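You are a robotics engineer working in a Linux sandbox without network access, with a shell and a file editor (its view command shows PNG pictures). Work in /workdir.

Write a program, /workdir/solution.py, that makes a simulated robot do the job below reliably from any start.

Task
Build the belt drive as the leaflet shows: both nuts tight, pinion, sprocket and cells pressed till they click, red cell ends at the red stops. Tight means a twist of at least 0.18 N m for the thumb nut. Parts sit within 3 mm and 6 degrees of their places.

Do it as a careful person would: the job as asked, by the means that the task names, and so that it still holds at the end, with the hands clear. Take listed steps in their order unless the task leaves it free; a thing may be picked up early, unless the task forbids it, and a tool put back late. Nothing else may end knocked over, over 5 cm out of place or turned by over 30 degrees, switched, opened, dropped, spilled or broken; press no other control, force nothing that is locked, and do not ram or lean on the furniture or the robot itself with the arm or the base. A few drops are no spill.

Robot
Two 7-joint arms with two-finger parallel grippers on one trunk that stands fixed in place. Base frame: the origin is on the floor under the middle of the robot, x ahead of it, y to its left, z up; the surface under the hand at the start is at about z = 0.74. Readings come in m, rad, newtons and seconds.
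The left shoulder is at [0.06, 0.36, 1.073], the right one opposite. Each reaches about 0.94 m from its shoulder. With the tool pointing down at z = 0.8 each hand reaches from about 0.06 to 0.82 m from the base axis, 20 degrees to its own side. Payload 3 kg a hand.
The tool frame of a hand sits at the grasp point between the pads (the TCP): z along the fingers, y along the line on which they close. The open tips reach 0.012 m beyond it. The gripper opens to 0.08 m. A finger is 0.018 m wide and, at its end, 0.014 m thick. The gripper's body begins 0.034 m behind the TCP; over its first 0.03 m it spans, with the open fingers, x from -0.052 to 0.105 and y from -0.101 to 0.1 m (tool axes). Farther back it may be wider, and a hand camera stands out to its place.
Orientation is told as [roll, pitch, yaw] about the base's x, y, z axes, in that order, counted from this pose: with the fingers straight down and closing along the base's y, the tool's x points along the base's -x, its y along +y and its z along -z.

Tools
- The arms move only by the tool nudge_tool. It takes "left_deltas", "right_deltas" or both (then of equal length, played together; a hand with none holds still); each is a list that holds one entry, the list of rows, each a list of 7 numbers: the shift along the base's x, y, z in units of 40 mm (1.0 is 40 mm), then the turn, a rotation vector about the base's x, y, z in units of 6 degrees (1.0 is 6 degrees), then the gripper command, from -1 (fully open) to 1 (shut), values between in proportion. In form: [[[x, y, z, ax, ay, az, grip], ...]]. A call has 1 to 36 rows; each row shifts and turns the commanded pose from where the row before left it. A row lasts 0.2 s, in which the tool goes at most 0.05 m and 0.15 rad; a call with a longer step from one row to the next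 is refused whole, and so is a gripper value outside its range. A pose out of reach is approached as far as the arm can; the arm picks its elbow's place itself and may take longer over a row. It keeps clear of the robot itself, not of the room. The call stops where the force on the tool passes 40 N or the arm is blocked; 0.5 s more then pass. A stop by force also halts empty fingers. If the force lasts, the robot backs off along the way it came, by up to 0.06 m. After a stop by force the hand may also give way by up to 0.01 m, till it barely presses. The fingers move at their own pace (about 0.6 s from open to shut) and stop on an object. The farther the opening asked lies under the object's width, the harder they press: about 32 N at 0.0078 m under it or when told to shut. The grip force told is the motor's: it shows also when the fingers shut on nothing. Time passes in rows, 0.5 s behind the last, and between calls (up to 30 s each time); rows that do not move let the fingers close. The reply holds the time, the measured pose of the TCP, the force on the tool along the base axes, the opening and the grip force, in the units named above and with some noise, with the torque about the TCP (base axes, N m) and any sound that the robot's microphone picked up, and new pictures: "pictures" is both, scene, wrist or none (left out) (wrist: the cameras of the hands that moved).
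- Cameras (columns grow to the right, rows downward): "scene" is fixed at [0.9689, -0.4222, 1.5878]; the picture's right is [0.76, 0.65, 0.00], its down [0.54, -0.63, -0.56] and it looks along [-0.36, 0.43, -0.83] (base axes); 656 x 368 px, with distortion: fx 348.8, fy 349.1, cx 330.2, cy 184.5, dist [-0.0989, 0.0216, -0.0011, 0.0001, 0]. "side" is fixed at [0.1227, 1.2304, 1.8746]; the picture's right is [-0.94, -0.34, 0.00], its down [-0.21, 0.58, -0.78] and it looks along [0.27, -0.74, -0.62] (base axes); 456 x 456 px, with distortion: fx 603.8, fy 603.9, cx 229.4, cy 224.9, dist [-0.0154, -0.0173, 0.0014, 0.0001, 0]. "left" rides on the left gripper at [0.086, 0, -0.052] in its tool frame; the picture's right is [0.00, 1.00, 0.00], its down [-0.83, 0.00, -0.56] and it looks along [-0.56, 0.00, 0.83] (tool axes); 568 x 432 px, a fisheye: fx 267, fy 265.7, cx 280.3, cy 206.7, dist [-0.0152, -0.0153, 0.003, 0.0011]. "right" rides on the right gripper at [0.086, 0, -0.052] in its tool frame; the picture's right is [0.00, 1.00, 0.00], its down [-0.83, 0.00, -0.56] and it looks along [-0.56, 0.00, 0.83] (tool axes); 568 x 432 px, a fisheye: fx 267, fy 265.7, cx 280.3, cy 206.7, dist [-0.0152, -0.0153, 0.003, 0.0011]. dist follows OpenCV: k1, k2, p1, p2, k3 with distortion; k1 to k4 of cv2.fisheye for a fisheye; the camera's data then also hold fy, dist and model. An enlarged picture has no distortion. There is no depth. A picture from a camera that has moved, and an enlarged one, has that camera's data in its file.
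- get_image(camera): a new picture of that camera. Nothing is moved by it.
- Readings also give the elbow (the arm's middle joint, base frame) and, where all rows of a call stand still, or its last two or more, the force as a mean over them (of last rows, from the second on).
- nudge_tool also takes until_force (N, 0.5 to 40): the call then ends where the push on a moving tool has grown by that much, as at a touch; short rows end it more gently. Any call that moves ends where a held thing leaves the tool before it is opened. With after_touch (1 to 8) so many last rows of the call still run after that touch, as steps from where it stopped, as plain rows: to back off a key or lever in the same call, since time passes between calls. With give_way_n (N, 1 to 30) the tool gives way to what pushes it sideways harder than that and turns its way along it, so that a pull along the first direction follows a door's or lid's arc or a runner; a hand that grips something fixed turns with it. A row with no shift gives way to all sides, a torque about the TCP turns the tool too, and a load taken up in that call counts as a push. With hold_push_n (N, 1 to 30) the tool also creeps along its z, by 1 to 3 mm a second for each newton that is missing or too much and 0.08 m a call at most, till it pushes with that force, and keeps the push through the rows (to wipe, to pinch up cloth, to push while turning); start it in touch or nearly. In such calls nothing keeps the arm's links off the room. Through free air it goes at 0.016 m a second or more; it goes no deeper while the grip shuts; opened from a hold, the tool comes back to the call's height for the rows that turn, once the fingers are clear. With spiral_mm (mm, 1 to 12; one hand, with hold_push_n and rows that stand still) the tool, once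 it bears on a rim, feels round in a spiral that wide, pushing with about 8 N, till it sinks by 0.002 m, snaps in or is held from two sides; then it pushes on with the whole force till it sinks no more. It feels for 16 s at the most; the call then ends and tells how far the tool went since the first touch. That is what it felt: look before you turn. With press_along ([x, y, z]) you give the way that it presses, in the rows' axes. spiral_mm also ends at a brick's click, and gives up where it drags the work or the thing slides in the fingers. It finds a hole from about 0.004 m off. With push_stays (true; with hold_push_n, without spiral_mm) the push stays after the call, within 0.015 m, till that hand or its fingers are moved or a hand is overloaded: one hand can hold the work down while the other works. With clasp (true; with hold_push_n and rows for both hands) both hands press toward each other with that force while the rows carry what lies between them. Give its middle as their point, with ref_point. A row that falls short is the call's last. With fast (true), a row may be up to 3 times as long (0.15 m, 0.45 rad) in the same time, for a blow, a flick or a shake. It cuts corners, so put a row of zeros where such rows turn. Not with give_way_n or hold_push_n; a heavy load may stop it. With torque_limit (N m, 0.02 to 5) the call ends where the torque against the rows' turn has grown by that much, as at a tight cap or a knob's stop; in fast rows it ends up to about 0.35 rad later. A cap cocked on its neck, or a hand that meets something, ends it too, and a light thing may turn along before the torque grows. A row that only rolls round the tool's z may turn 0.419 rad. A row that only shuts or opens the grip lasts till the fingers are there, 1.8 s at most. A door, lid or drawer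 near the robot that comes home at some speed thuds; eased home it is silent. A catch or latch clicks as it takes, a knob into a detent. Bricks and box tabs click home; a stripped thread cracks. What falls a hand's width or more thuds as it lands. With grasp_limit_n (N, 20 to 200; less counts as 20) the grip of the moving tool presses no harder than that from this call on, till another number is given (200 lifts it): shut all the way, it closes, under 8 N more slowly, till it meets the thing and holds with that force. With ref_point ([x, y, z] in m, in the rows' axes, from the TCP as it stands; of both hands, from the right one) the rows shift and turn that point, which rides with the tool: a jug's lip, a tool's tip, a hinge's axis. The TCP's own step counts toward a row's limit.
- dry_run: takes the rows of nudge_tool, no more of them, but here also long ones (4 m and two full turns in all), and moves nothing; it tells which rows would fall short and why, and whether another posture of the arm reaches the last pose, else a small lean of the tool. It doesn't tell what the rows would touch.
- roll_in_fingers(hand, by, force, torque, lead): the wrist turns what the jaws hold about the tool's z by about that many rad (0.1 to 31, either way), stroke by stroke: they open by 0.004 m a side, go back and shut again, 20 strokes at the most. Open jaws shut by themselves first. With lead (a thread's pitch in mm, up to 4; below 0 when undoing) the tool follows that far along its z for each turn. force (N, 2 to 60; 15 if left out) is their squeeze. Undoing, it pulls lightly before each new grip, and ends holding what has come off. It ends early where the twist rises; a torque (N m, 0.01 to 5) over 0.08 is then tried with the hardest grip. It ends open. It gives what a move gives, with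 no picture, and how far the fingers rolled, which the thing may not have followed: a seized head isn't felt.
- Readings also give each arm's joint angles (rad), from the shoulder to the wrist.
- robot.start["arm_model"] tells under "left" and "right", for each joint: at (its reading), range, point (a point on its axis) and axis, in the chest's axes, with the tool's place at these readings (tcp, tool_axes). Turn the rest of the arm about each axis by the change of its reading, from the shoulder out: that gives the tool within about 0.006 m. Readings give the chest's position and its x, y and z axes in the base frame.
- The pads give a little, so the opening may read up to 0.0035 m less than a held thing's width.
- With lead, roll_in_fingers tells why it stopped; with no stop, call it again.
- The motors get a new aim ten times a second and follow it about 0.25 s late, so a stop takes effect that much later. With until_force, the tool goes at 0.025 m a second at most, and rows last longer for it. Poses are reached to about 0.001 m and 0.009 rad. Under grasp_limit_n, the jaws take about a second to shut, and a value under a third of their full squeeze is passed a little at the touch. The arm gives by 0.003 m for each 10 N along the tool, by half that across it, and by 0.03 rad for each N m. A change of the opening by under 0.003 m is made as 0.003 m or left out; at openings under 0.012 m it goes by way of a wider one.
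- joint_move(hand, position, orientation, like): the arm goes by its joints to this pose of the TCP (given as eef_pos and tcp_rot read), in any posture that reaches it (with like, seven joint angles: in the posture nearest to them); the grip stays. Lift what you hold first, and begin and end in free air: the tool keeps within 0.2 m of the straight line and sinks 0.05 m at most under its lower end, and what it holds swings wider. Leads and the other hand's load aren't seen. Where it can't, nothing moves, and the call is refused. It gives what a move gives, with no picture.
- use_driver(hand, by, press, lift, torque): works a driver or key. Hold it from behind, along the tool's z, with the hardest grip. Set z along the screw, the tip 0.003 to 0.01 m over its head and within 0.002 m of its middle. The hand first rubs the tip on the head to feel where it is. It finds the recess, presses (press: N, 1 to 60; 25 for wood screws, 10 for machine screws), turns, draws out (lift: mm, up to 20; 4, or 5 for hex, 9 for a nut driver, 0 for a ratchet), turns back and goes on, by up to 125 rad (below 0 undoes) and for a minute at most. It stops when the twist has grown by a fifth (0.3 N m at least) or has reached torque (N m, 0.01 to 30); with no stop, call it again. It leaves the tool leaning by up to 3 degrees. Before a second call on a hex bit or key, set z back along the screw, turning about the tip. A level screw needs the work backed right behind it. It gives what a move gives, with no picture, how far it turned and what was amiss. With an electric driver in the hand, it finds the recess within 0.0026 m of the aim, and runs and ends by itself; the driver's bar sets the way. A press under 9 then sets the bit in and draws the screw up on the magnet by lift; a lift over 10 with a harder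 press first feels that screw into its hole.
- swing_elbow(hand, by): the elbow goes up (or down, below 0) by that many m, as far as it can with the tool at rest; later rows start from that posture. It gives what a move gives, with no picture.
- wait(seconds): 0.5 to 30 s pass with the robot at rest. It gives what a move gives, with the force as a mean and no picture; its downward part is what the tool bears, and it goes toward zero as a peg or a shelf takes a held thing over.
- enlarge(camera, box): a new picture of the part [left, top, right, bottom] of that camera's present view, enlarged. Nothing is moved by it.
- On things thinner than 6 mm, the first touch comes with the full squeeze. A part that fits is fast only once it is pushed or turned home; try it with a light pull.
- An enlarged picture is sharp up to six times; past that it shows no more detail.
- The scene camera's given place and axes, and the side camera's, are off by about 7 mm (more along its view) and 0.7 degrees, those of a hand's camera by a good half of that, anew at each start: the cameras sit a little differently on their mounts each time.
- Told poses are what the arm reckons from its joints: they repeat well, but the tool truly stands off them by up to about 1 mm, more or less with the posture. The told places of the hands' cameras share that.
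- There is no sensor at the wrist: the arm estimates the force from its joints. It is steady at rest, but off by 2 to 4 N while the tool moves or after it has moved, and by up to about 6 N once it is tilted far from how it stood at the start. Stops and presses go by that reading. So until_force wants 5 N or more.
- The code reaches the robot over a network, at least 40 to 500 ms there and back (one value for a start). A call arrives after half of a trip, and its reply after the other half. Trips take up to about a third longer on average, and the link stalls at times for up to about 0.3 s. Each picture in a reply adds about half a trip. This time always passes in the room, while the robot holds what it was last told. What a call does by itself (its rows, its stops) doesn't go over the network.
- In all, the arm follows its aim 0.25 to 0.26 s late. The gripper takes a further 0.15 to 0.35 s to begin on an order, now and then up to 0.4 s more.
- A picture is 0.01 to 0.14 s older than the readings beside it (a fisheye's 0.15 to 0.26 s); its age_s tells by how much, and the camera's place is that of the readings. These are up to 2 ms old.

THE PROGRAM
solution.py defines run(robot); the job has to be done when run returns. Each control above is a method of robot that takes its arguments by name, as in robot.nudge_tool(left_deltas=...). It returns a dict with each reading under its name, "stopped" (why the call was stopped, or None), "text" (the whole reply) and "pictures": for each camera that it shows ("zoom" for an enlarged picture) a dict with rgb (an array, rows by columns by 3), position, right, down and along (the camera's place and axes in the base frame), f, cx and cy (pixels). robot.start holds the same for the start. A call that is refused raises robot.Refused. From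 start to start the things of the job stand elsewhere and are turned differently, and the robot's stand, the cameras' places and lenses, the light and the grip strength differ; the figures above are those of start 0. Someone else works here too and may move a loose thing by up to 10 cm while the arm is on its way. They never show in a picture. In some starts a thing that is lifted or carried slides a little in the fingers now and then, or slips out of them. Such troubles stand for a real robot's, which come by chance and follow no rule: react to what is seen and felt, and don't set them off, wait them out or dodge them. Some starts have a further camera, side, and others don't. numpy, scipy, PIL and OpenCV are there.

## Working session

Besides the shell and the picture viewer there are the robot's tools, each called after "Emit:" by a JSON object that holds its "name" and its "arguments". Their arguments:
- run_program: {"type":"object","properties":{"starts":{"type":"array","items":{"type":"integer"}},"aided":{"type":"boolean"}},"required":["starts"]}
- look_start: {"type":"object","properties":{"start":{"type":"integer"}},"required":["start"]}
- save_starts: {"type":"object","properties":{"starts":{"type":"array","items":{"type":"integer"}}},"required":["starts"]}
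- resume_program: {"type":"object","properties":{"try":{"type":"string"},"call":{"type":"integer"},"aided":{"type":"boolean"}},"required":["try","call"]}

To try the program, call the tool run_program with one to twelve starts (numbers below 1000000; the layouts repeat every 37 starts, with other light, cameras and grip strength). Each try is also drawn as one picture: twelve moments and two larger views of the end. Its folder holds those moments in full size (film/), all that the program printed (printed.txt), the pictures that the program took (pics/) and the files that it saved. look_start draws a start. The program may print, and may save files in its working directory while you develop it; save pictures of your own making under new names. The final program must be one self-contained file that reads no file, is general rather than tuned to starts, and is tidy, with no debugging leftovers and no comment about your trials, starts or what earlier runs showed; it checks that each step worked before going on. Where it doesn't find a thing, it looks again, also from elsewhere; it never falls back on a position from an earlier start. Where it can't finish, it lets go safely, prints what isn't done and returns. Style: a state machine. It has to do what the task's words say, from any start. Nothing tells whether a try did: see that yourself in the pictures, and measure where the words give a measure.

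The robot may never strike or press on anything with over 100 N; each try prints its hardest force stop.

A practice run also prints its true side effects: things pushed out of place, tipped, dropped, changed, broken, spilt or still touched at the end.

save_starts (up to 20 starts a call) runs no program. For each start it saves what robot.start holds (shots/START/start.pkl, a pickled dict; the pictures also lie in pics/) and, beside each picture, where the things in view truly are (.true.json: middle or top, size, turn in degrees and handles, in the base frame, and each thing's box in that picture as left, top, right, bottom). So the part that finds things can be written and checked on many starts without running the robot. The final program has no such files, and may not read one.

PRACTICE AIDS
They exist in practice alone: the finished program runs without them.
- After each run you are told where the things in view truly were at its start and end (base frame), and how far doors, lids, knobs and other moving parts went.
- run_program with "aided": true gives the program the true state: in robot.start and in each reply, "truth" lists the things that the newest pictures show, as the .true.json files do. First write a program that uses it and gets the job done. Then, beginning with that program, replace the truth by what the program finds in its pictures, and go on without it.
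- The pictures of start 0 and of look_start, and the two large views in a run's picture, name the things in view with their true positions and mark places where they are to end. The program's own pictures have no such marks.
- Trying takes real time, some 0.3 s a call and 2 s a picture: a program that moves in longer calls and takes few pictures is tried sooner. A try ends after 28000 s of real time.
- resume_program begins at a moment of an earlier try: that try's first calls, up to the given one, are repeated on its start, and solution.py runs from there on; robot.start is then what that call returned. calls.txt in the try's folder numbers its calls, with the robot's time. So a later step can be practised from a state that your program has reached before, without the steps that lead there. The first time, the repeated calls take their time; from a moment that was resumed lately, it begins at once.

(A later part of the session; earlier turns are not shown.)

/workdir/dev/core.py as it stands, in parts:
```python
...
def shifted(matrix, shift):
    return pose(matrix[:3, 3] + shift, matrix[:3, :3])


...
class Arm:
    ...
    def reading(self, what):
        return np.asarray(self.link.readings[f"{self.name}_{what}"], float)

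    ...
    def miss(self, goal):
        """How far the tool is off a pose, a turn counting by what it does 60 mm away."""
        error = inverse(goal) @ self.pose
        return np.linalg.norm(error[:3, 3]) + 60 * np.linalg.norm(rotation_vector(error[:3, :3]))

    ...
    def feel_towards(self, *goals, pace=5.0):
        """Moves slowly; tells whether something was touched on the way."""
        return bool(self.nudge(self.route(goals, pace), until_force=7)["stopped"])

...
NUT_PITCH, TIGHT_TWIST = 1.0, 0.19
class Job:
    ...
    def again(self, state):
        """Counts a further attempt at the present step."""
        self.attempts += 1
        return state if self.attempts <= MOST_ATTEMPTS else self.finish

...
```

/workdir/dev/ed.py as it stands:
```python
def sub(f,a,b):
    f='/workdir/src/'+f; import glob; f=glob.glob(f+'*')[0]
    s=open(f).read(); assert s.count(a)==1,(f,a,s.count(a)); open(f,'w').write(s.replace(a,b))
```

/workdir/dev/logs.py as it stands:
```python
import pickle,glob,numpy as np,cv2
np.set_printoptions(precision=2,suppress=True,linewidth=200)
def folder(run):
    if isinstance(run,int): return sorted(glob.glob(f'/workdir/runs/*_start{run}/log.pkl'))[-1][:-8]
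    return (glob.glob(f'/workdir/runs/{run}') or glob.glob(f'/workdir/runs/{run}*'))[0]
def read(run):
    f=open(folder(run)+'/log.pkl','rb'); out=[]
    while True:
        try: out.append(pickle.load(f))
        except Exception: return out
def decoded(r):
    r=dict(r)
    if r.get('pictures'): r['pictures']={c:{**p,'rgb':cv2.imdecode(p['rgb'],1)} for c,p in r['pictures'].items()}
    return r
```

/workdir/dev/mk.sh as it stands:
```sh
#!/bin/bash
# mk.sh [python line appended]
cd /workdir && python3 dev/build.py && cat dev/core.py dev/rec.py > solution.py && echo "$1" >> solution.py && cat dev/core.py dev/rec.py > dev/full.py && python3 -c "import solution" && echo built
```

```bash
cd /workdir; cat src/65_pilot.py src/20_kit.py
```

```text
def vantage(arm, origin, x, y, height, pitch, yaw):
    """A pose over a point; the right hand's is the mirror image of the left hand's."""
    return pose((origin[0] + x, origin[1] + arm.side * y, height), attitude_of(Y * pitch * DEG, arm.side * yaw * DEG))


class Pilot:
    """Takes the hands over the bench without touching anything."""

    def __init__(self, arms, bench):
        self.arms, self.bench = arms, bench

    def headroom(self, arm, tools):
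        """How far the hand and its load could sink from the worst of some poses."""
        relief, tools = self.bench.relief(), np.array(tools)
        gaps = [relief.clearance(tools, opening, ROOMY) for opening in ticks(*sorted((arm.opening, arm.asked_opening)), 30)]
        if arm.load:
            gaps.append(relief.gaps(tools @ arm.load.pose, arm.load.shape.points, ROOMY[0]))
        return np.min(gaps)

    def hover(self, arm, tool):
        """The pose, raised till the hand and its load are well clear of everything."""
        return shifted(tool, max(0, 5 - self.headroom(arm, [tool])) * Z)

    def fly(self, arm, goal, tolerance=2.0):
        """Up, across and down to a pose in free air."""
        def raised(tool, level):
            return shifted(tool, max(0, level - tool[2, 3]) * Z)

        start = arm.pose
        level = min(start[2, 3], goal[2, 3])
        if not near(start, goal, 90, 20 * DEG):
            level = max(level, self.bench.plate[2, 3] + 80)
        across = [shifted(tool, (level - tool[2, 3]) * Z) for tool in arm.route([goal], pace=15)]
        level += max(0, 4 - self.headroom(arm, across))
        corners = [raised(tool, level) for tool in (start, goal) if tool[2, 3] < level - 0.5]
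        arm.move(*corners, goal, tolerance=tolerance)

    def reach(self, arm, goal, tolerance):
        """Flies to a pose; an arm whose joints get to their ends on the way is lifted and straightened first."""
        try:
            self.fly(arm, goal, tolerance)
        except OutOfReach:
            for _ in range(4):
                arm.nudge(arm.route([shifted(arm.pose, max(0, self.bench.plate[2, 3] + 230 - arm.pose[2, 3]) * Z)], pace=20))
            if arm.pose[2, 3] > self.bench.plate[2, 3] + 170:
                arm.straighten(arm.within_reach(pose(arm.pose[:3, 3], POINTING_DOWN))[:3, 3])
            self.fly(arm, goal, tolerance)

    def park(self, arm):
        """Takes a hand out of the way, to a place high above the board's end."""
        home = pose((680, self.bench.plate[1, 3] + 430 * arm.side, 1000), POINTING_DOWN)
        if arm.miss(home) > 30:
            self.reach(arm, home, tolerance=20)
        if arm.twist > 0.4:
            arm.straighten(home[:3, 3])

    def travel(self, arm, goal, tolerance=2.0):
        for other in self.arms:
            if other is not arm or arm.twist > 1.8:
                self.park(other)
        self.reach(arm, goal, tolerance)

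    def approach(self, arm, *goals):
        """Comes down on the first goal from above and feels its way on; tells whether it touched something."""
        self.travel(arm, self.hover(arm, goals[0]), tolerance=0.8)
        return arm.feel_towards(*goals)

    def parallel_vantages(self, arm, tool):
        """Pairs of poses with the same attitude to measure from: one off to a side, and one at the pose given."""
        def awkwardness(option):
            return option[2, 3] / 20 + min(arm.strain(option), 50)

        sideways, main = unit(tool[:3, 1] * (1, 1, 0)), self.hover(arm, tool)
        options = [self.hover(arm, arm.within_reach(shifted(tool, 20 * Z + side * 55 * sideways))) for side in (-1, 1)]
        return [[option, main] for option in sorted(options, key=awkwardness)]

    def crossed_vantages(self, arm, thing):
        """Pairs of upright poses over a thing that are a quarter turn apart, the least turn from here first."""
        over = pose((*thing.middle[:2], thing.points[:, 2].max() + 30))
        tools = [self.hover(arm, arm.within_reach(tool)) for tool in over @ SPINS[::6] @ pose(rotation=POINTING_DOWN)]
        pairs = [sorted((tool, tools[index - 2]), key=arm.turn_to) for index, tool in enumerate(tools)]
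        return sorted(pairs, key=lambda pair: arm.turn_to(pair[1]))

    def clearest_views(self, arm, pairs, thing):
        """Close pictures of a thing from that pair of poses which shows it best, an earlier pair for choice."""
        def flaw(tool):
            seen = arm.view_from(tool).sees(thing.points, self.bench.screens(but=thing)).mean()
            return max(0.0, 0.95 - seen) + min(arm.strain(tool), 100) / 100

        flaws = [0.02 * rank + sum(map(flaw, pair)) for rank, pair in enumerate(pairs)]
        return self.close_views(arm, pairs[np.argmin(flaws)], thing.points)

    def close_views(self, arm, vantages, points):
        views = []
        for vantage in vantages:
            self.travel(arm, vantage)
            views.append(arm.look_closely(points))
        return views

    def views_round(self, arm, origin, places):
        """Wide pictures from some places round a point, with the fingers open."""
        arm.asked_opening, views = FULL_OPENING, []
        for place in places:
            self.travel(arm, self.hover(arm, arm.within_reach(vantage(arm, origin, *place))), tolerance=8)
            views.append(arm.look())
        return views


# ----------------------------------------------------------------------------- the kit
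# The plate's frame has its origin in the middle of the plate's top face, with the cell
# holders toward -x and the red stops toward -y.  A part's axis is its z.

ROW_X, WELL_Y, POST_Y = 26, 58, 88
SHAFT_Y = {"white": 26, "yellow": -6, "blue": -42}
BUSH_LENGTH = {"white": 26, "yellow": 34, "blue": 42}
HOLDER_X, HOLDER_Y = -40, 38
SHAFT_TOP, POST_TOP, STUD_TOP = 65, 56, 74
BOARD_Z, TABLE_Z = -12, -21
BOARD_X, BOARD_Y = (-123, 167), (-340, 340)
SIGNS = list(itertools.product((-1, 1), repeat=2))


def holder(x, y):
    yield Box((x - 11, x + 11), (y - 29, y + 29), (0, 2.7), "black")
    yield Box((x - 8, x + 8), (y - 29, y - 25.7), (2.7, 15), "red")
    yield Box((x - 8, x + 8), (y + 25.7, y + 29), (2.7, 15), "black")
    for a, b in SIGNS:
        yield Box((x + a * 7.6, x + a * 10.7), (y + b * 17.4, y + b * 22.7), (2.7, 11.3), "black")


def cradle(x, y):
    yield Box((x - 11, x + 11), (y - 22, y + 22), (BOARD_Z, -6), "wood")
    for a, b in SIGNS:
        yield Box((x + a * 7.7, x + a * 11), (y + b * 16, y + b * 22), (-6, -1), "wood")


def peg(x, y):
    yield Cylinder(10, BOARD_Z, -4, "wood", x, y)
    yield Cylinder(2.2, -4, 1.5, "wood", x, y)


PLATE = Shape(
    Box((-60, 60), (-102, 102), (BOARD_Z, 0), "white"), Ring(14.7, 0, ROW_X, WELL_Y),
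    *(Cylinder(2.5, 0, SHAFT_TOP - 1, "steel", ROW_X, y) for y in SHAFT_Y.values()),
    *(Cylinder(6, 0, POST_TOP, "brass", ROW_X, y) for y in (POST_Y, -POST_Y)),
    *(Cylinder(3, POST_TOP, STUD_TOP, "steel", ROW_X, y) for y in (POST_Y, -POST_Y)),
    *holder(HOLDER_X, HOLDER_Y), *holder(HOLDER_X, -HOLDER_Y))
BOARD = Shape(Box(BOARD_X, BOARD_Y, (TABLE_Z, BOARD_Z), "board"))
FITTINGS = [
    Shape(*(Box((a * 60.5, a * 71), (-50, 50), (BOARD_Z, -4), "wood") for a in (-1, 1)),
          *(Box((-28, 28), (b * 102.5, b * 113), (BOARD_Z, -4), "wood") for b in (-1, 1))),
    Shape(*(Box((104, 140), (y - 4, y + 4), (BOARD_Z, -2), "wood") for y in (-65, 65))),
    *(Shape(*peg(x, y)) for x in (-63, 22) for y in (-170, -255)),
    *(Shape(*cradle(97, y)) for y in (-170, -255)),
    *(Shape(Cylinder(2, BOARD_Z, -2, "wood", 2, y)) for y in (165, 225, 285)),
    *(Shape(Cylinder(2.6, BOARD_Z, -2, "wood", 72, y)) for y in (165, 225)),
    Shape(Cylinder(4, BOARD_Z, -4, "wood", -63, 225))]
LEAFLET = Shape(Box((0, 6), (-210, 210), (0, 297), "white"))
LEAFLET_Z, LEAFLET_LEAN = TABLE_Z + 4.7, 30 * DEG
BASKET = Shape(Box((-132, 132), (-107, 107), (0, 80), "white"), Box((-112, 112), (-127, 127), (0, 80), "white"),
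               *(Cylinder(20, 0, 80, "white", a * 112, b * 107) for a, b in SIGNS))
BASKET_RIM = Shape(*(Box((a * 128.5, a * 131.5), (-100, 100), (79.5, 80), "white") for a in (-1, 1)),
                   *(Box((-105, 105), (b * 123.5, b * 126.5), (79.5, 80), "white") for b in (-1, 1)))


@dataclass(frozen=True, eq=False)
class Kind:
    """A kind of part.

    The pads take it across its axis, where it is `width` wide, at one of `heights`, the first
    for choice.  `disc` is the height of a wider portion below that.
    """
    name: str
    shape: Shape
    colour: str
    width: float
    heights: tuple
    disc: float = 0
    reversible: bool = False

    @property
    def length(self):
        return self.shape.points[:, 2].max()

    def badge(self):
        """The portion of the part that has its main colour."""
        return Shape(*(solid for solid in self.shape.solids if solid.colour == self.colour))

    def may_cover(self, area):
        """Whether a patch of its colour, seen from above, is about the right size."""
        face = np.prod(np.sort(np.ptp(self.badge.points, axis=0))[1:])
        return 0.15 * face < area < 3 * face + 900


def bored(radius, length, *solids):
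    return Shape(*solids, Ring(radius, 0), Ring(radius, length))


def bush(colour):
    length = BUSH_LENGTH[colour]
    return Kind(f"{colour} bush", bored(2.85, length, Cylinder(6, 0, length, colour)), colour,
                12, (length - 8, length / 2), reversible=True)


def gear(colour):
    shape = bored(2.85, 16, Cylinder(23.9, 0, 6, colour, teeth=1.1), Cylinder(7.9, 6, 16, colour, teeth=1.1))
    return Kind(f"{colour} gear", shape, colour, 15, (12.5,), disc=6)


CELL = Kind("cell", Shape(Cylinder(7, 0, 34, "green"), Cylinder(7, 34, 50, "red")), "red", 14, (25, 15, 35))
MOTOR = Kind("motor", Shape(Cylinder(14, 0, 5, "black"), Cylinder(14, 5, 31, "steel"), Ring(13, 32),
                            Cylinder(5, 31, 34, "steel"), Cylinder(2, 34, 43, "steel")), "steel", 28, (26, 18))
PINION = Kind("pinion", bored(2.35, 10, Cylinder(7.9, 0, 10, "brass", teeth=1.1)), "brass", 15, (6.5,),
              reversible=True)
BUSHES = {colour: bush(colour) for colour in SHAFT_Y}
GEARS = {"white": gear("white"), "yellow": gear("yellow"),
         "blue": Kind("blue gear", Shape(Cylinder(27.9, 0, 6, "blue", teeth=1.1), Cylinder(7, 6, 24, "blue"),
                                         Cylinder(4, 24, 34, "steel"), Ring(2.85, 0)), "blue", 14, (17,), disc=6)}
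BRIDGE = Kind("bridge", Shape(Box((-13, 13), (-99, 99), (0, 5), "red"), *(
    Ring(radius, z, 0, y) for z in (0, 5)
    for radius, y in ((3.3, POST_Y), (3.3, -POST_Y), (2.9, SHAFT_Y["white"]), (2.9, SHAFT_Y["yellow"]),
                      (7.5, SHAFT_Y["blue"])))), "red", 26, (0.5,))
NUT = Kind("thumb nut", bored(3.35, 15, Cylinder(7, 0, 5, "brass"), Cylinder(12.7, 5, 15, "brass", teeth=0.3)),
           "brass", 25, (11,))
SPROCKET = Kind("sprocket", bored(4.35, 15, Cylinder(18.2, 0, 5, "black", teeth=1.8), Cylinder(10, 5, 15, "black")),
                "black", 20, (11.5,), disc=5)


@dataclass(eq=False)
class Thing:
    shape: Shape
    pose: np.ndarray

    @property
    def middle(self):
        return apply(self.pose, self.shape.middle)

    @property
    def points(self):
        return apply(self.pose, self.shape.points)


@dataclass(eq=False)
class Part(Thing):
    kind: Kind
    fitted: bool = False


@dataclass(frozen=True, eq=False)
class Step:
    """A step of the leaflet.

    `seat` is the part's place in the plate's frame.  Counted from there upward, it meets what
    guides it at `guide`, comes to rest at `rest` before it is pressed or screwed home, and may
    be let go at up to `drop`.  The fingers may lean from its axis by up to `lean` degrees.
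    """
    title: str
    kind: Kind
    seat: np.ndarray
    guide: float
    rest: float = 0
    drop: float = 0
    lean: float = 0
    carrier: Kind = None

    @property
    def clicks(self):
        return self.kind in (CELL, PINION, SPROCKET)


def in_row(y, z):
    return pose((ROW_X, y, z))


STEPS = [
    *(Step(f"press the {which} cell in", CELL, pose((HOLDER_X, y + 25, 10), turn(X * 90 * DEG)), 12, rest=5, lean=180)
      for which, y in (("first", -HOLDER_Y), ("second", HOLDER_Y))),
    Step("set the motor in its well", MOTOR, in_row(WELL_Y, -9), 9, drop=2, lean=20),
    Step("press the pinion on", PINION, in_row(WELL_Y, 25), 10, rest=1, lean=20, carrier=MOTOR),
    *(Step(f"put the {colour} bush on", BUSHES[colour], in_row(y, 0), SHAFT_TOP, drop=44, lean=60)
      for colour, y in SHAFT_Y.items()),
    *(Step(f"put the {colour} gear on", GEARS[colour], in_row(y, BUSH_LENGTH[colour]), SHAFT_TOP - BUSH_LENGTH[colour],
           drop=6, lean=30) for colour, y in SHAFT_Y.items()),
    Step("put the bridge on", BRIDGE, in_row(0, POST_TOP), STUD_TOP - POST_TOP + 2, drop=2, lean=50),
    *(Step(f"tighten the {which} nut", NUT, in_row(y, POST_TOP + 5), STUD_TOP - POST_TOP - 5, rest=6)
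      for which, y in (("first", POST_Y), ("second", -POST_Y))),
    Step("press the sprocket on", SPROCKET, in_row(SHAFT_Y["blue"], 66), 10, rest=1, lean=20, carrier=GEARS["blue"]),
]


PAD_CENTRE = 7


def fingers(opening):
    half = opening / 2
    return [Box((-breadth, breadth), (side * half, side * (half + thickness)), z, "grey") for side in (-1, 1)
            for breadth, thickness, z in ((9, 14, (-8, 12)), (10, 20, (-18, -8)), (10.5, 27, (-34, -18)))]


# The gripper in its tool frame: body, motor box, camera, its bracket, and the wrist.
HAND_BODY = [Box((-21, 21), (-101, 101), (-100, -34), "grey"), Box((-52, -20), (-16, 16), (-85, -46), "grey"),
             Box((66, 106), (-14, 14), (-75, -34), "grey"), Box((20, 80), (-14, 14), (-100, -58), "grey"),
             Cylinder(55, -250, -95, "grey")]


def hand_shape(opening):
    """What the hand camera sees of its own gripper, at an opening in whole millimetres."""
    return Shape(*fingers(opening), HAND_BODY[0])
```

```bash
cd /workdir/dev; python3 calls.py 026_start185 740 752; python3 calls.py 026_start185 830 839; sed -n 1,40p calls.py
```

```text
740 enlarge
741 nudge r 1 rows d(0.0,0.0,0.0) g33  t1817 (681.5,-46.1,869.5) (-0,0,-0) F (0,-1,-0) w32.8  right joints allow a turn about the tool's z of: [1.92, -4.538]
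742 nudge r 2 rows d(1.0,0.2,-9.5) g33  t1818 (682.9,-46.5,860.5) (0,-0,-0) F (0,0,0) w32.8  right joints allow a turn about the tool's z of: [1.92, -4.538]
743 nudge r 1 rows d(-0.4,0.6,-0.5) g33  t1820 (682.1,-45.3,859.3) (-0,0,0) F (1,-1,-0) w32.8  right joints allow a turn about the tool's z of: [1.92, -4.538]
744 nudge r 1 rows d(0.4,-0.6,0.7) g33  t1821 (683.0,-46.5,861.0) (-0,0,-0) F (-0,-0,-1) w32.8  right joints allow a turn about the tool's z of: [1.92, -4.538]
745 nudge r 1 rows d(-0.5,0.6,-1.0) g33  t1822 (681.9,-45.0,859.6) (-0,0,-0) F (0,-1,-0) w32.8  right joints allow a turn about the tool's z of: [1.92, -4.538]
746 nudge r 9 rows d(0.6,-0.9,-19.6) g33 {'until_force': 7} t1825 (683.0,-46.3,840.5) (0,0,0) F (-1,-0,-0) w32.8  right joints allow a turn about the tool's z of: [1.92, -4.538]
747 nudge r 2 rows d(-0.5,0.4,-0.5) g33 {'until_force': 7} t1826 (683.0,-46.3,839.3) (0,0,0) F (-1,-0,0) w32.8  right joints allow a turn about the tool's z of: [1.92, -4.538]
748 nudge r 1 rows d(0.0,0.0,0.0) g0  t1828 (681.9,-46.1,839.6) (0,-0,0) F (1,1,0) w23.6  right joints allow a turn about the tool's z of: [1.92, -4.538]
749 nudge r 5 rows d(0.0,0.0,12.0) g0 {'until_force': 7} t1830 (681.9,-46.2,839.7) (0,0,0) F (-2,-1,-1) w23.6  right joints allow a turn about the tool's z of: [1.92, -4.538] | stopped in row 4 (right hand): the force on the tool changed by as much as was asked; the commanded pose now lies on the row's line, as far along as the tool got
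750 nudge r 3 rows d(0.0,0.0,4.0) g0 {'until_force': 7} t1831 (682.2,-45.5,840.5) (-0,0,0) F (-2,1,-5) w23.6  right joints allow a turn about the tool's z of: [1.92, -4.538]
751 nudge r 7 rows d(0.8,-54.9,44.1) g0  t1834 (683.4,-100.7,887.9) (-0,0,-0) F (0,2,-10) w24.4  right joints allow a turn about the tool's z of: [2.094, -4.538]
752 nudge r 1 rows d(-0.4,0.3,-3.3) g0  t1835 (683.3,-101.7,886.5) (-0,0,-0) F (-1,-2,-6) w24.4  right joints allow a turn about the tool's z of: [2.094, -4.538]
830 enlarge
831 nudge l 1 rows d(0.0,0.0,0.0) g33  t2011 (687.7,76.9,873.1) (0,-4,-22) F (0,1,0) w32.8  left joints allow a turn about the tool's z of: [4.189, -2.443]
832 nudge l 3 rows d(1.1,0.5,-10.0) g33  t2013 (688.7,77.3,863.3) (-1,-6,-27) F (0,0,1) w32.8  left joints allow a turn about the tool's z of: [4.189, -2.618]
833 nudge l 8 rows d(1.7,-1.0,-20.1) g33 {'until_force': 7} t2015 (690.6,76.8,842.7) (-1,-6,-27) F (0,1,2) w32.8  left joints allow a turn about the tool's z of: [4.189, -2.618]
834 nudge l 2 rows d(-0.2,-0.5,0.5) g33 {'until_force': 7} t2017 (690.6,75.7,843.0) (-1,-6,-27) F (-0,2,2) w32.8  left joints allow a turn about the tool's z of: [4.189, -2.618]
835 nudge l 1 rows d(0.0,0.0,0.0) g0  t2018 (690.5,75.9,842.9) (-1,-6,-27) F (0,2,2) w24.0  left joints allow a turn about the tool's z of: [4.189, -2.618]
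836 nudge l 5 rows d(0.0,0.0,12.0) g0 {'until_force': 7} t2020 (690.7,75.9,843.2) (-1,-6,-27) F (1,-1,1) w24.0  left joints allow a turn about the tool's z of: [4.189, -2.618] | stopped in row 3 (left hand): the force on the tool changed by as much as was asked; the commanded pose now lies on the row's line, as far along as the tool got
837 nudge l 3 rows d(0.0,0.0,4.0) g0 {'until_force': 7} t2022 (690.0,75.3,844.9) (-1,-5,-26) F (-1,-2,-4) w24.0  left joints allow a turn about the tool's z of: [4.189, -2.618]
838 nudge l 9 rows d(-6.1,-65.7,39.8) g0  t2024 (688.7,17.7,894.5) (0,-1,0) F (3,17,5) w25.2  left joints allow a turn about the tool's z of: [4.538, -1.92]
839 nudge l 3 rows d(-4.8,-8.1,-9.8) g0  t2026 (685.5,9.5,884.5) (-1,0,0) F (4,14,4) w25.2  left joints allow a turn about the tool's z of: [4.538, -1.92]
# calls.py run first last [full]
import sys
from logs import *
import numpy as np
L=read(sys.argv[1] if not sys.argv[1].isdigit() else int(sys.argv[1])); a,b=int(sys.argv[2]),int(sys.argv[3]); full=len(sys.argv)>4
f=lambda v,k=1,p=1:'('+','.join('%.*f'%(p,k*x) for x in np.ravel(v))+')'
for i in range(a,min(b+1,len(L))):
    n,k,r,w,c=L[i]
    if n in('enlarge','get_image'): print(i,n); continue
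    h=k.get('hand') or ('left' if 'left_deltas' in k else 'right')
    rows=k.get(h+'_deltas'); o={x:y for x,y in k.items() if 'deltas' not in x and x not in('hand','press_along')}
    d='' if rows is None else '%d rows d%s g%.0f'%(len(rows[0]),f(np.sum(rows[0],0)[:3],40),(1-rows[0][-1][6])*40)
    extra=[l for l in r['text'].splitlines() if not l.startswith(('left_','right_','time_s','chest'))]
    print(i,n[:5],h[0],d,o or '','t%.0f'%r['time_s'],f(r[h+'_eef_pos'],1e3),f(r[h+'_tcp_rot'],57.3,0),'F',f(r[h+'_force'],1,0),'w%.1f'%(r[h+'_width']*1e3),(f(r[h+'_joint angles'],1,2) if full else ''),' | '.join(extra)[:420 if full else 260])
```

```bash
cd /workdir/dev; cat > t_lift.py <<'EOF'
import glob,os
from logs import *
import numpy as np
diffs=[]
for run in sorted(glob.glob('../runs/02[2-6]_*')):
    name=os.path.basename(run)
    try: L=read(name)
    except Exception as e: continue
    for i,(n,k,r,w,c) in enumerate(L):
        if n!='nudge_tool' or 'until_force' not in k: continue
        h='left' if 'left_deltas' in k else 'right'
        d=np.sum(k[h+'_deltas'][0],0)[:3]*40
        if d[2]>3.5 and abs(d[0])+abs(d[1])<0.01:
            p=L[i-1][2]
            if h+'_force' not in p: continue
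            df=r[h+'_force'][2]-p[h+'_force'][2]; dz=1000*(r[h+'_eef_pos'][2]-p[h+'_eef_pos'][2])
            if r['stopped'] or d[2]<5: print(name,i,'asked %.1f got %.1f'%(d[2],dz),'F %.1f -> %.1f'%(p[h+'_force'][2],r[h+'_force'][2]),'STOP' if r['stopped'] else '')
            else: diffs.append((df,r[h+'_force'][2],dz-d[2]))
diffs=np.array(diffs);print(len(diffs),np.percentile(diffs,[0,1,5,50,95,99,100],axis=0).round(1))
EOF
python3 t_lift.py
```

```text
026_start185 749 asked 12.0 got 0.1 F 0.0 -> -0.7 STOP
026_start185 750 asked 4.0 got 0.8 F -0.7 -> -5.3 
026_start185 836 asked 12.0 got 0.3 F 1.8 -> 1.3 STOP
026_start185 837 asked 4.0 got 1.7 F 1.3 -> -4.3 
026_start185 935 asked 12.0 got 0.0 F 1.0 -> -0.4 STOP
026_start185 936 asked 4.0 got 1.1 F -0.4 -> -6.6 
026_start185 1026 asked 12.0 got 0.8 F 0.9 -> -1.4 STOP
026_start185 1027 asked 4.0 got 1.6 F -1.4 -> -7.1 
026_start185 1102 asked 12.0 got 1.0 F 0.9 -> -0.9 STOP
026_start185 1103 asked 4.0 got 1.7 F -0.9 -> -6.7 
026_start185 1177 asked 12.0 got 1.1 F 1.6 -> -2.3 STOP
026_start185 1178 asked 4.0 got 1.9 F -2.3 -> -6.6 
026_start185 1253 asked 12.0 got 0.7 F 2.1 -> -1.3 STOP
026_start185 1254 asked 4.0 got 2.2 F -1.3 -> -6.5 
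026_start187 221 asked 12.0 got 12.5 F 2.5 -> -2.2 STOP
026_start187 222 asked 4.0 got 4.0 F -2.2 -> 0.1 
026_start221 577 asked 12.0 got 11.4 F 1.4 -> 1.2 STOP
026_start221 578 asked 4.0 got 4.0 F 1.2 -> 0.0 
336 [[ -6.4 -10.3  -5.1]
 [ -5.4  -8.9  -1.8]
 [ -3.6  -2.7  -0.8]
 [ -1.3  -0.7  -0. ]
 [  0.6   0.9   0.6]
 [  1.4   1.9   0.9]
 [  3.9   2.8   1.1]]
```

```bash
cd /workdir/dev; sed -i "s/if r\['stopped'\] or d\[2\]<5:/if r['stopped'] or d[2]<5 or df<-3.5 or dz-d[2]<-1 or r[h+'_force'][2]<-3:/" t_lift.py; python3 t_lift.py | grep -v STOP | grep -v "asked 4.0"; grep -n "lift(" ../src/*.py
```

```text
023_start149 65 asked 12.0 got 11.5 F 2.4 -> -4.0 
023_start149 536 asked 12.0 got 12.2 F -0.7 -> -3.2 
023_start160 236 asked 12.0 got 12.5 F 0.9 -> -2.7 
023_start164 296 asked 12.0 got 11.3 F 2.7 -> -1.8 
023_start175 62 asked 12.0 got 12.3 F 1.4 -> -2.7 
023_start175 417 asked 12.0 got 11.8 F 1.1 -> -3.0 
023_start179 61 asked 12.0 got 10.7 F 1.7 -> -1.6 
023_start181 384 asked 12.0 got 10.4 F 2.1 -> -3.4 
023_start184 116 asked 12.0 got 10.9 F 3.1 -> -0.4 
024_start177 71 asked 12.0 got 10.9 F 1.8 -> -0.7 
024_start177 218 asked 12.0 got 12.0 F 0.0 -> -3.5 
025_start149 74 asked 12.0 got 11.9 F 2.6 -> -2.6 
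026_start185 685 asked 12.0 got 12.0 F 2.3 -> -1.4 
026_start185 846 asked 10.0 got 4.9 F -7.9 -> -9.7 
026_start185 853 asked 10.0 got 8.0 F -4.4 -> -10.1 
026_start185 860 asked 10.0 got 7.7 F -4.2 -> -10.3 
026_start185 1269 asked 10.0 got 9.4 F -3.0 -> -7.6 
026_start185 1271 asked 10.0 got 9.4 F -4.6 -> -8.4 
026_start185 1273 asked 10.0 got 9.2 F -4.4 -> -9.1 
026_start185 1275 asked 10.0 got 9.6 F -6.0 -> -8.4 
026_start187 73 asked 12.0 got 11.8 F 1.4 -> -2.2 
026_start187 268 asked 12.0 got 11.4 F 5.3 -> 0.6 
026_start187 524 asked 12.0 got 11.9 F 0.1 -> -3.1 
026_start191 577 asked 12.0 got 12.6 F 4.4 -> -0.3 
026_start195 121 asked 12.0 got 11.0 F 4.2 -> 2.8 
026_start200 234 asked 12.0 got 12.1 F 4.7 -> 0.0 
026_start201 653 asked 12.0 got 12.3 F 1.9 -> -1.7 
026_start221 119 asked 12.0 got 10.1 F 1.2 -> -0.1 
308 [[-3.5 -3.  -1. ]
 [-3.5 -2.7 -0.9]
 [-3.1 -2.2 -0.7]
 [-1.2 -0.6  0. ]
 [ 0.7  0.9  0.6]
 [ 1.4  1.8  0.9]
 [ 3.9  2.6  1.1]]
../src/50_arm.py:196:    def lift(self, height):
../src/60_plan.py:115:    def needed_lift(some, berth):
../src/60_plan.py:128:            lift = needed_lift(tools[batch], berth)
../src/70_job.py:190:        if not arm.lift(12):
../src/70_job.py:268:        if arm.pose[2, 3] > goal[2, 3] + 4 and not self.clicked and arm.lift(entry[2, 3] - arm.pose[2, 3] + 3):
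../src/70_job.py:361:            if arm.lift(self.pilot.hover(arm, shifted(arm.pose, 10 * Z))[2, 3] - arm.pose[2, 3]):
```

```bash
cd /workdir/dev; cat > e1.py <<'EOF'
from ed import sub
sub('50_arm','''        """Rises slowly; tells whether nothing held the hand back."""
        return not (self.feel_towards(shifted(self.pose, height * Z)) and self.feel_towards(shifted(self.pose, 4 * Z)))
''','''        """Rises slowly, and tells whether that went freely; a hand that is held back comes down again."""
        start = self.pose
        stopped = all(self.feel_towards(shifted(start, rise * Z)) for rise in (height, height + 4))
        if stopped or self.reading("force")[2] < -6.5:
            self.feel_towards(start)
            return False
        return True
''')
sub('70_job','''math.hypot(*miss[:2]) < 2.5 and''','''math.hypot(*miss[:2]) < SEAT_PLAY and''')
sub('70_job','''NUT_PITCH, TIGHT_TWIST = 1.0, 0.19
''','''NUT_PITCH, TIGHT_TWIST = 1.0, 0.19
SEAT_PLAY = 5  # The plate may shift in its frame; a part beside its pin or holder is much farther off.
''')
EOF
python3 e1.py; cd ..; dev/mk.sh "TWIST=True"; cd dev; timeout 550 python3 smoke.py 14 | tail -5
```

```text
built
      seated? 0.90 (0.0,0.0,0.0) rot(0.0,0.0,0.0)
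Done: press the sprocket on.
[552] choose_part t718
[552] finish t718
721.5999999999999 553 22.386040359
```

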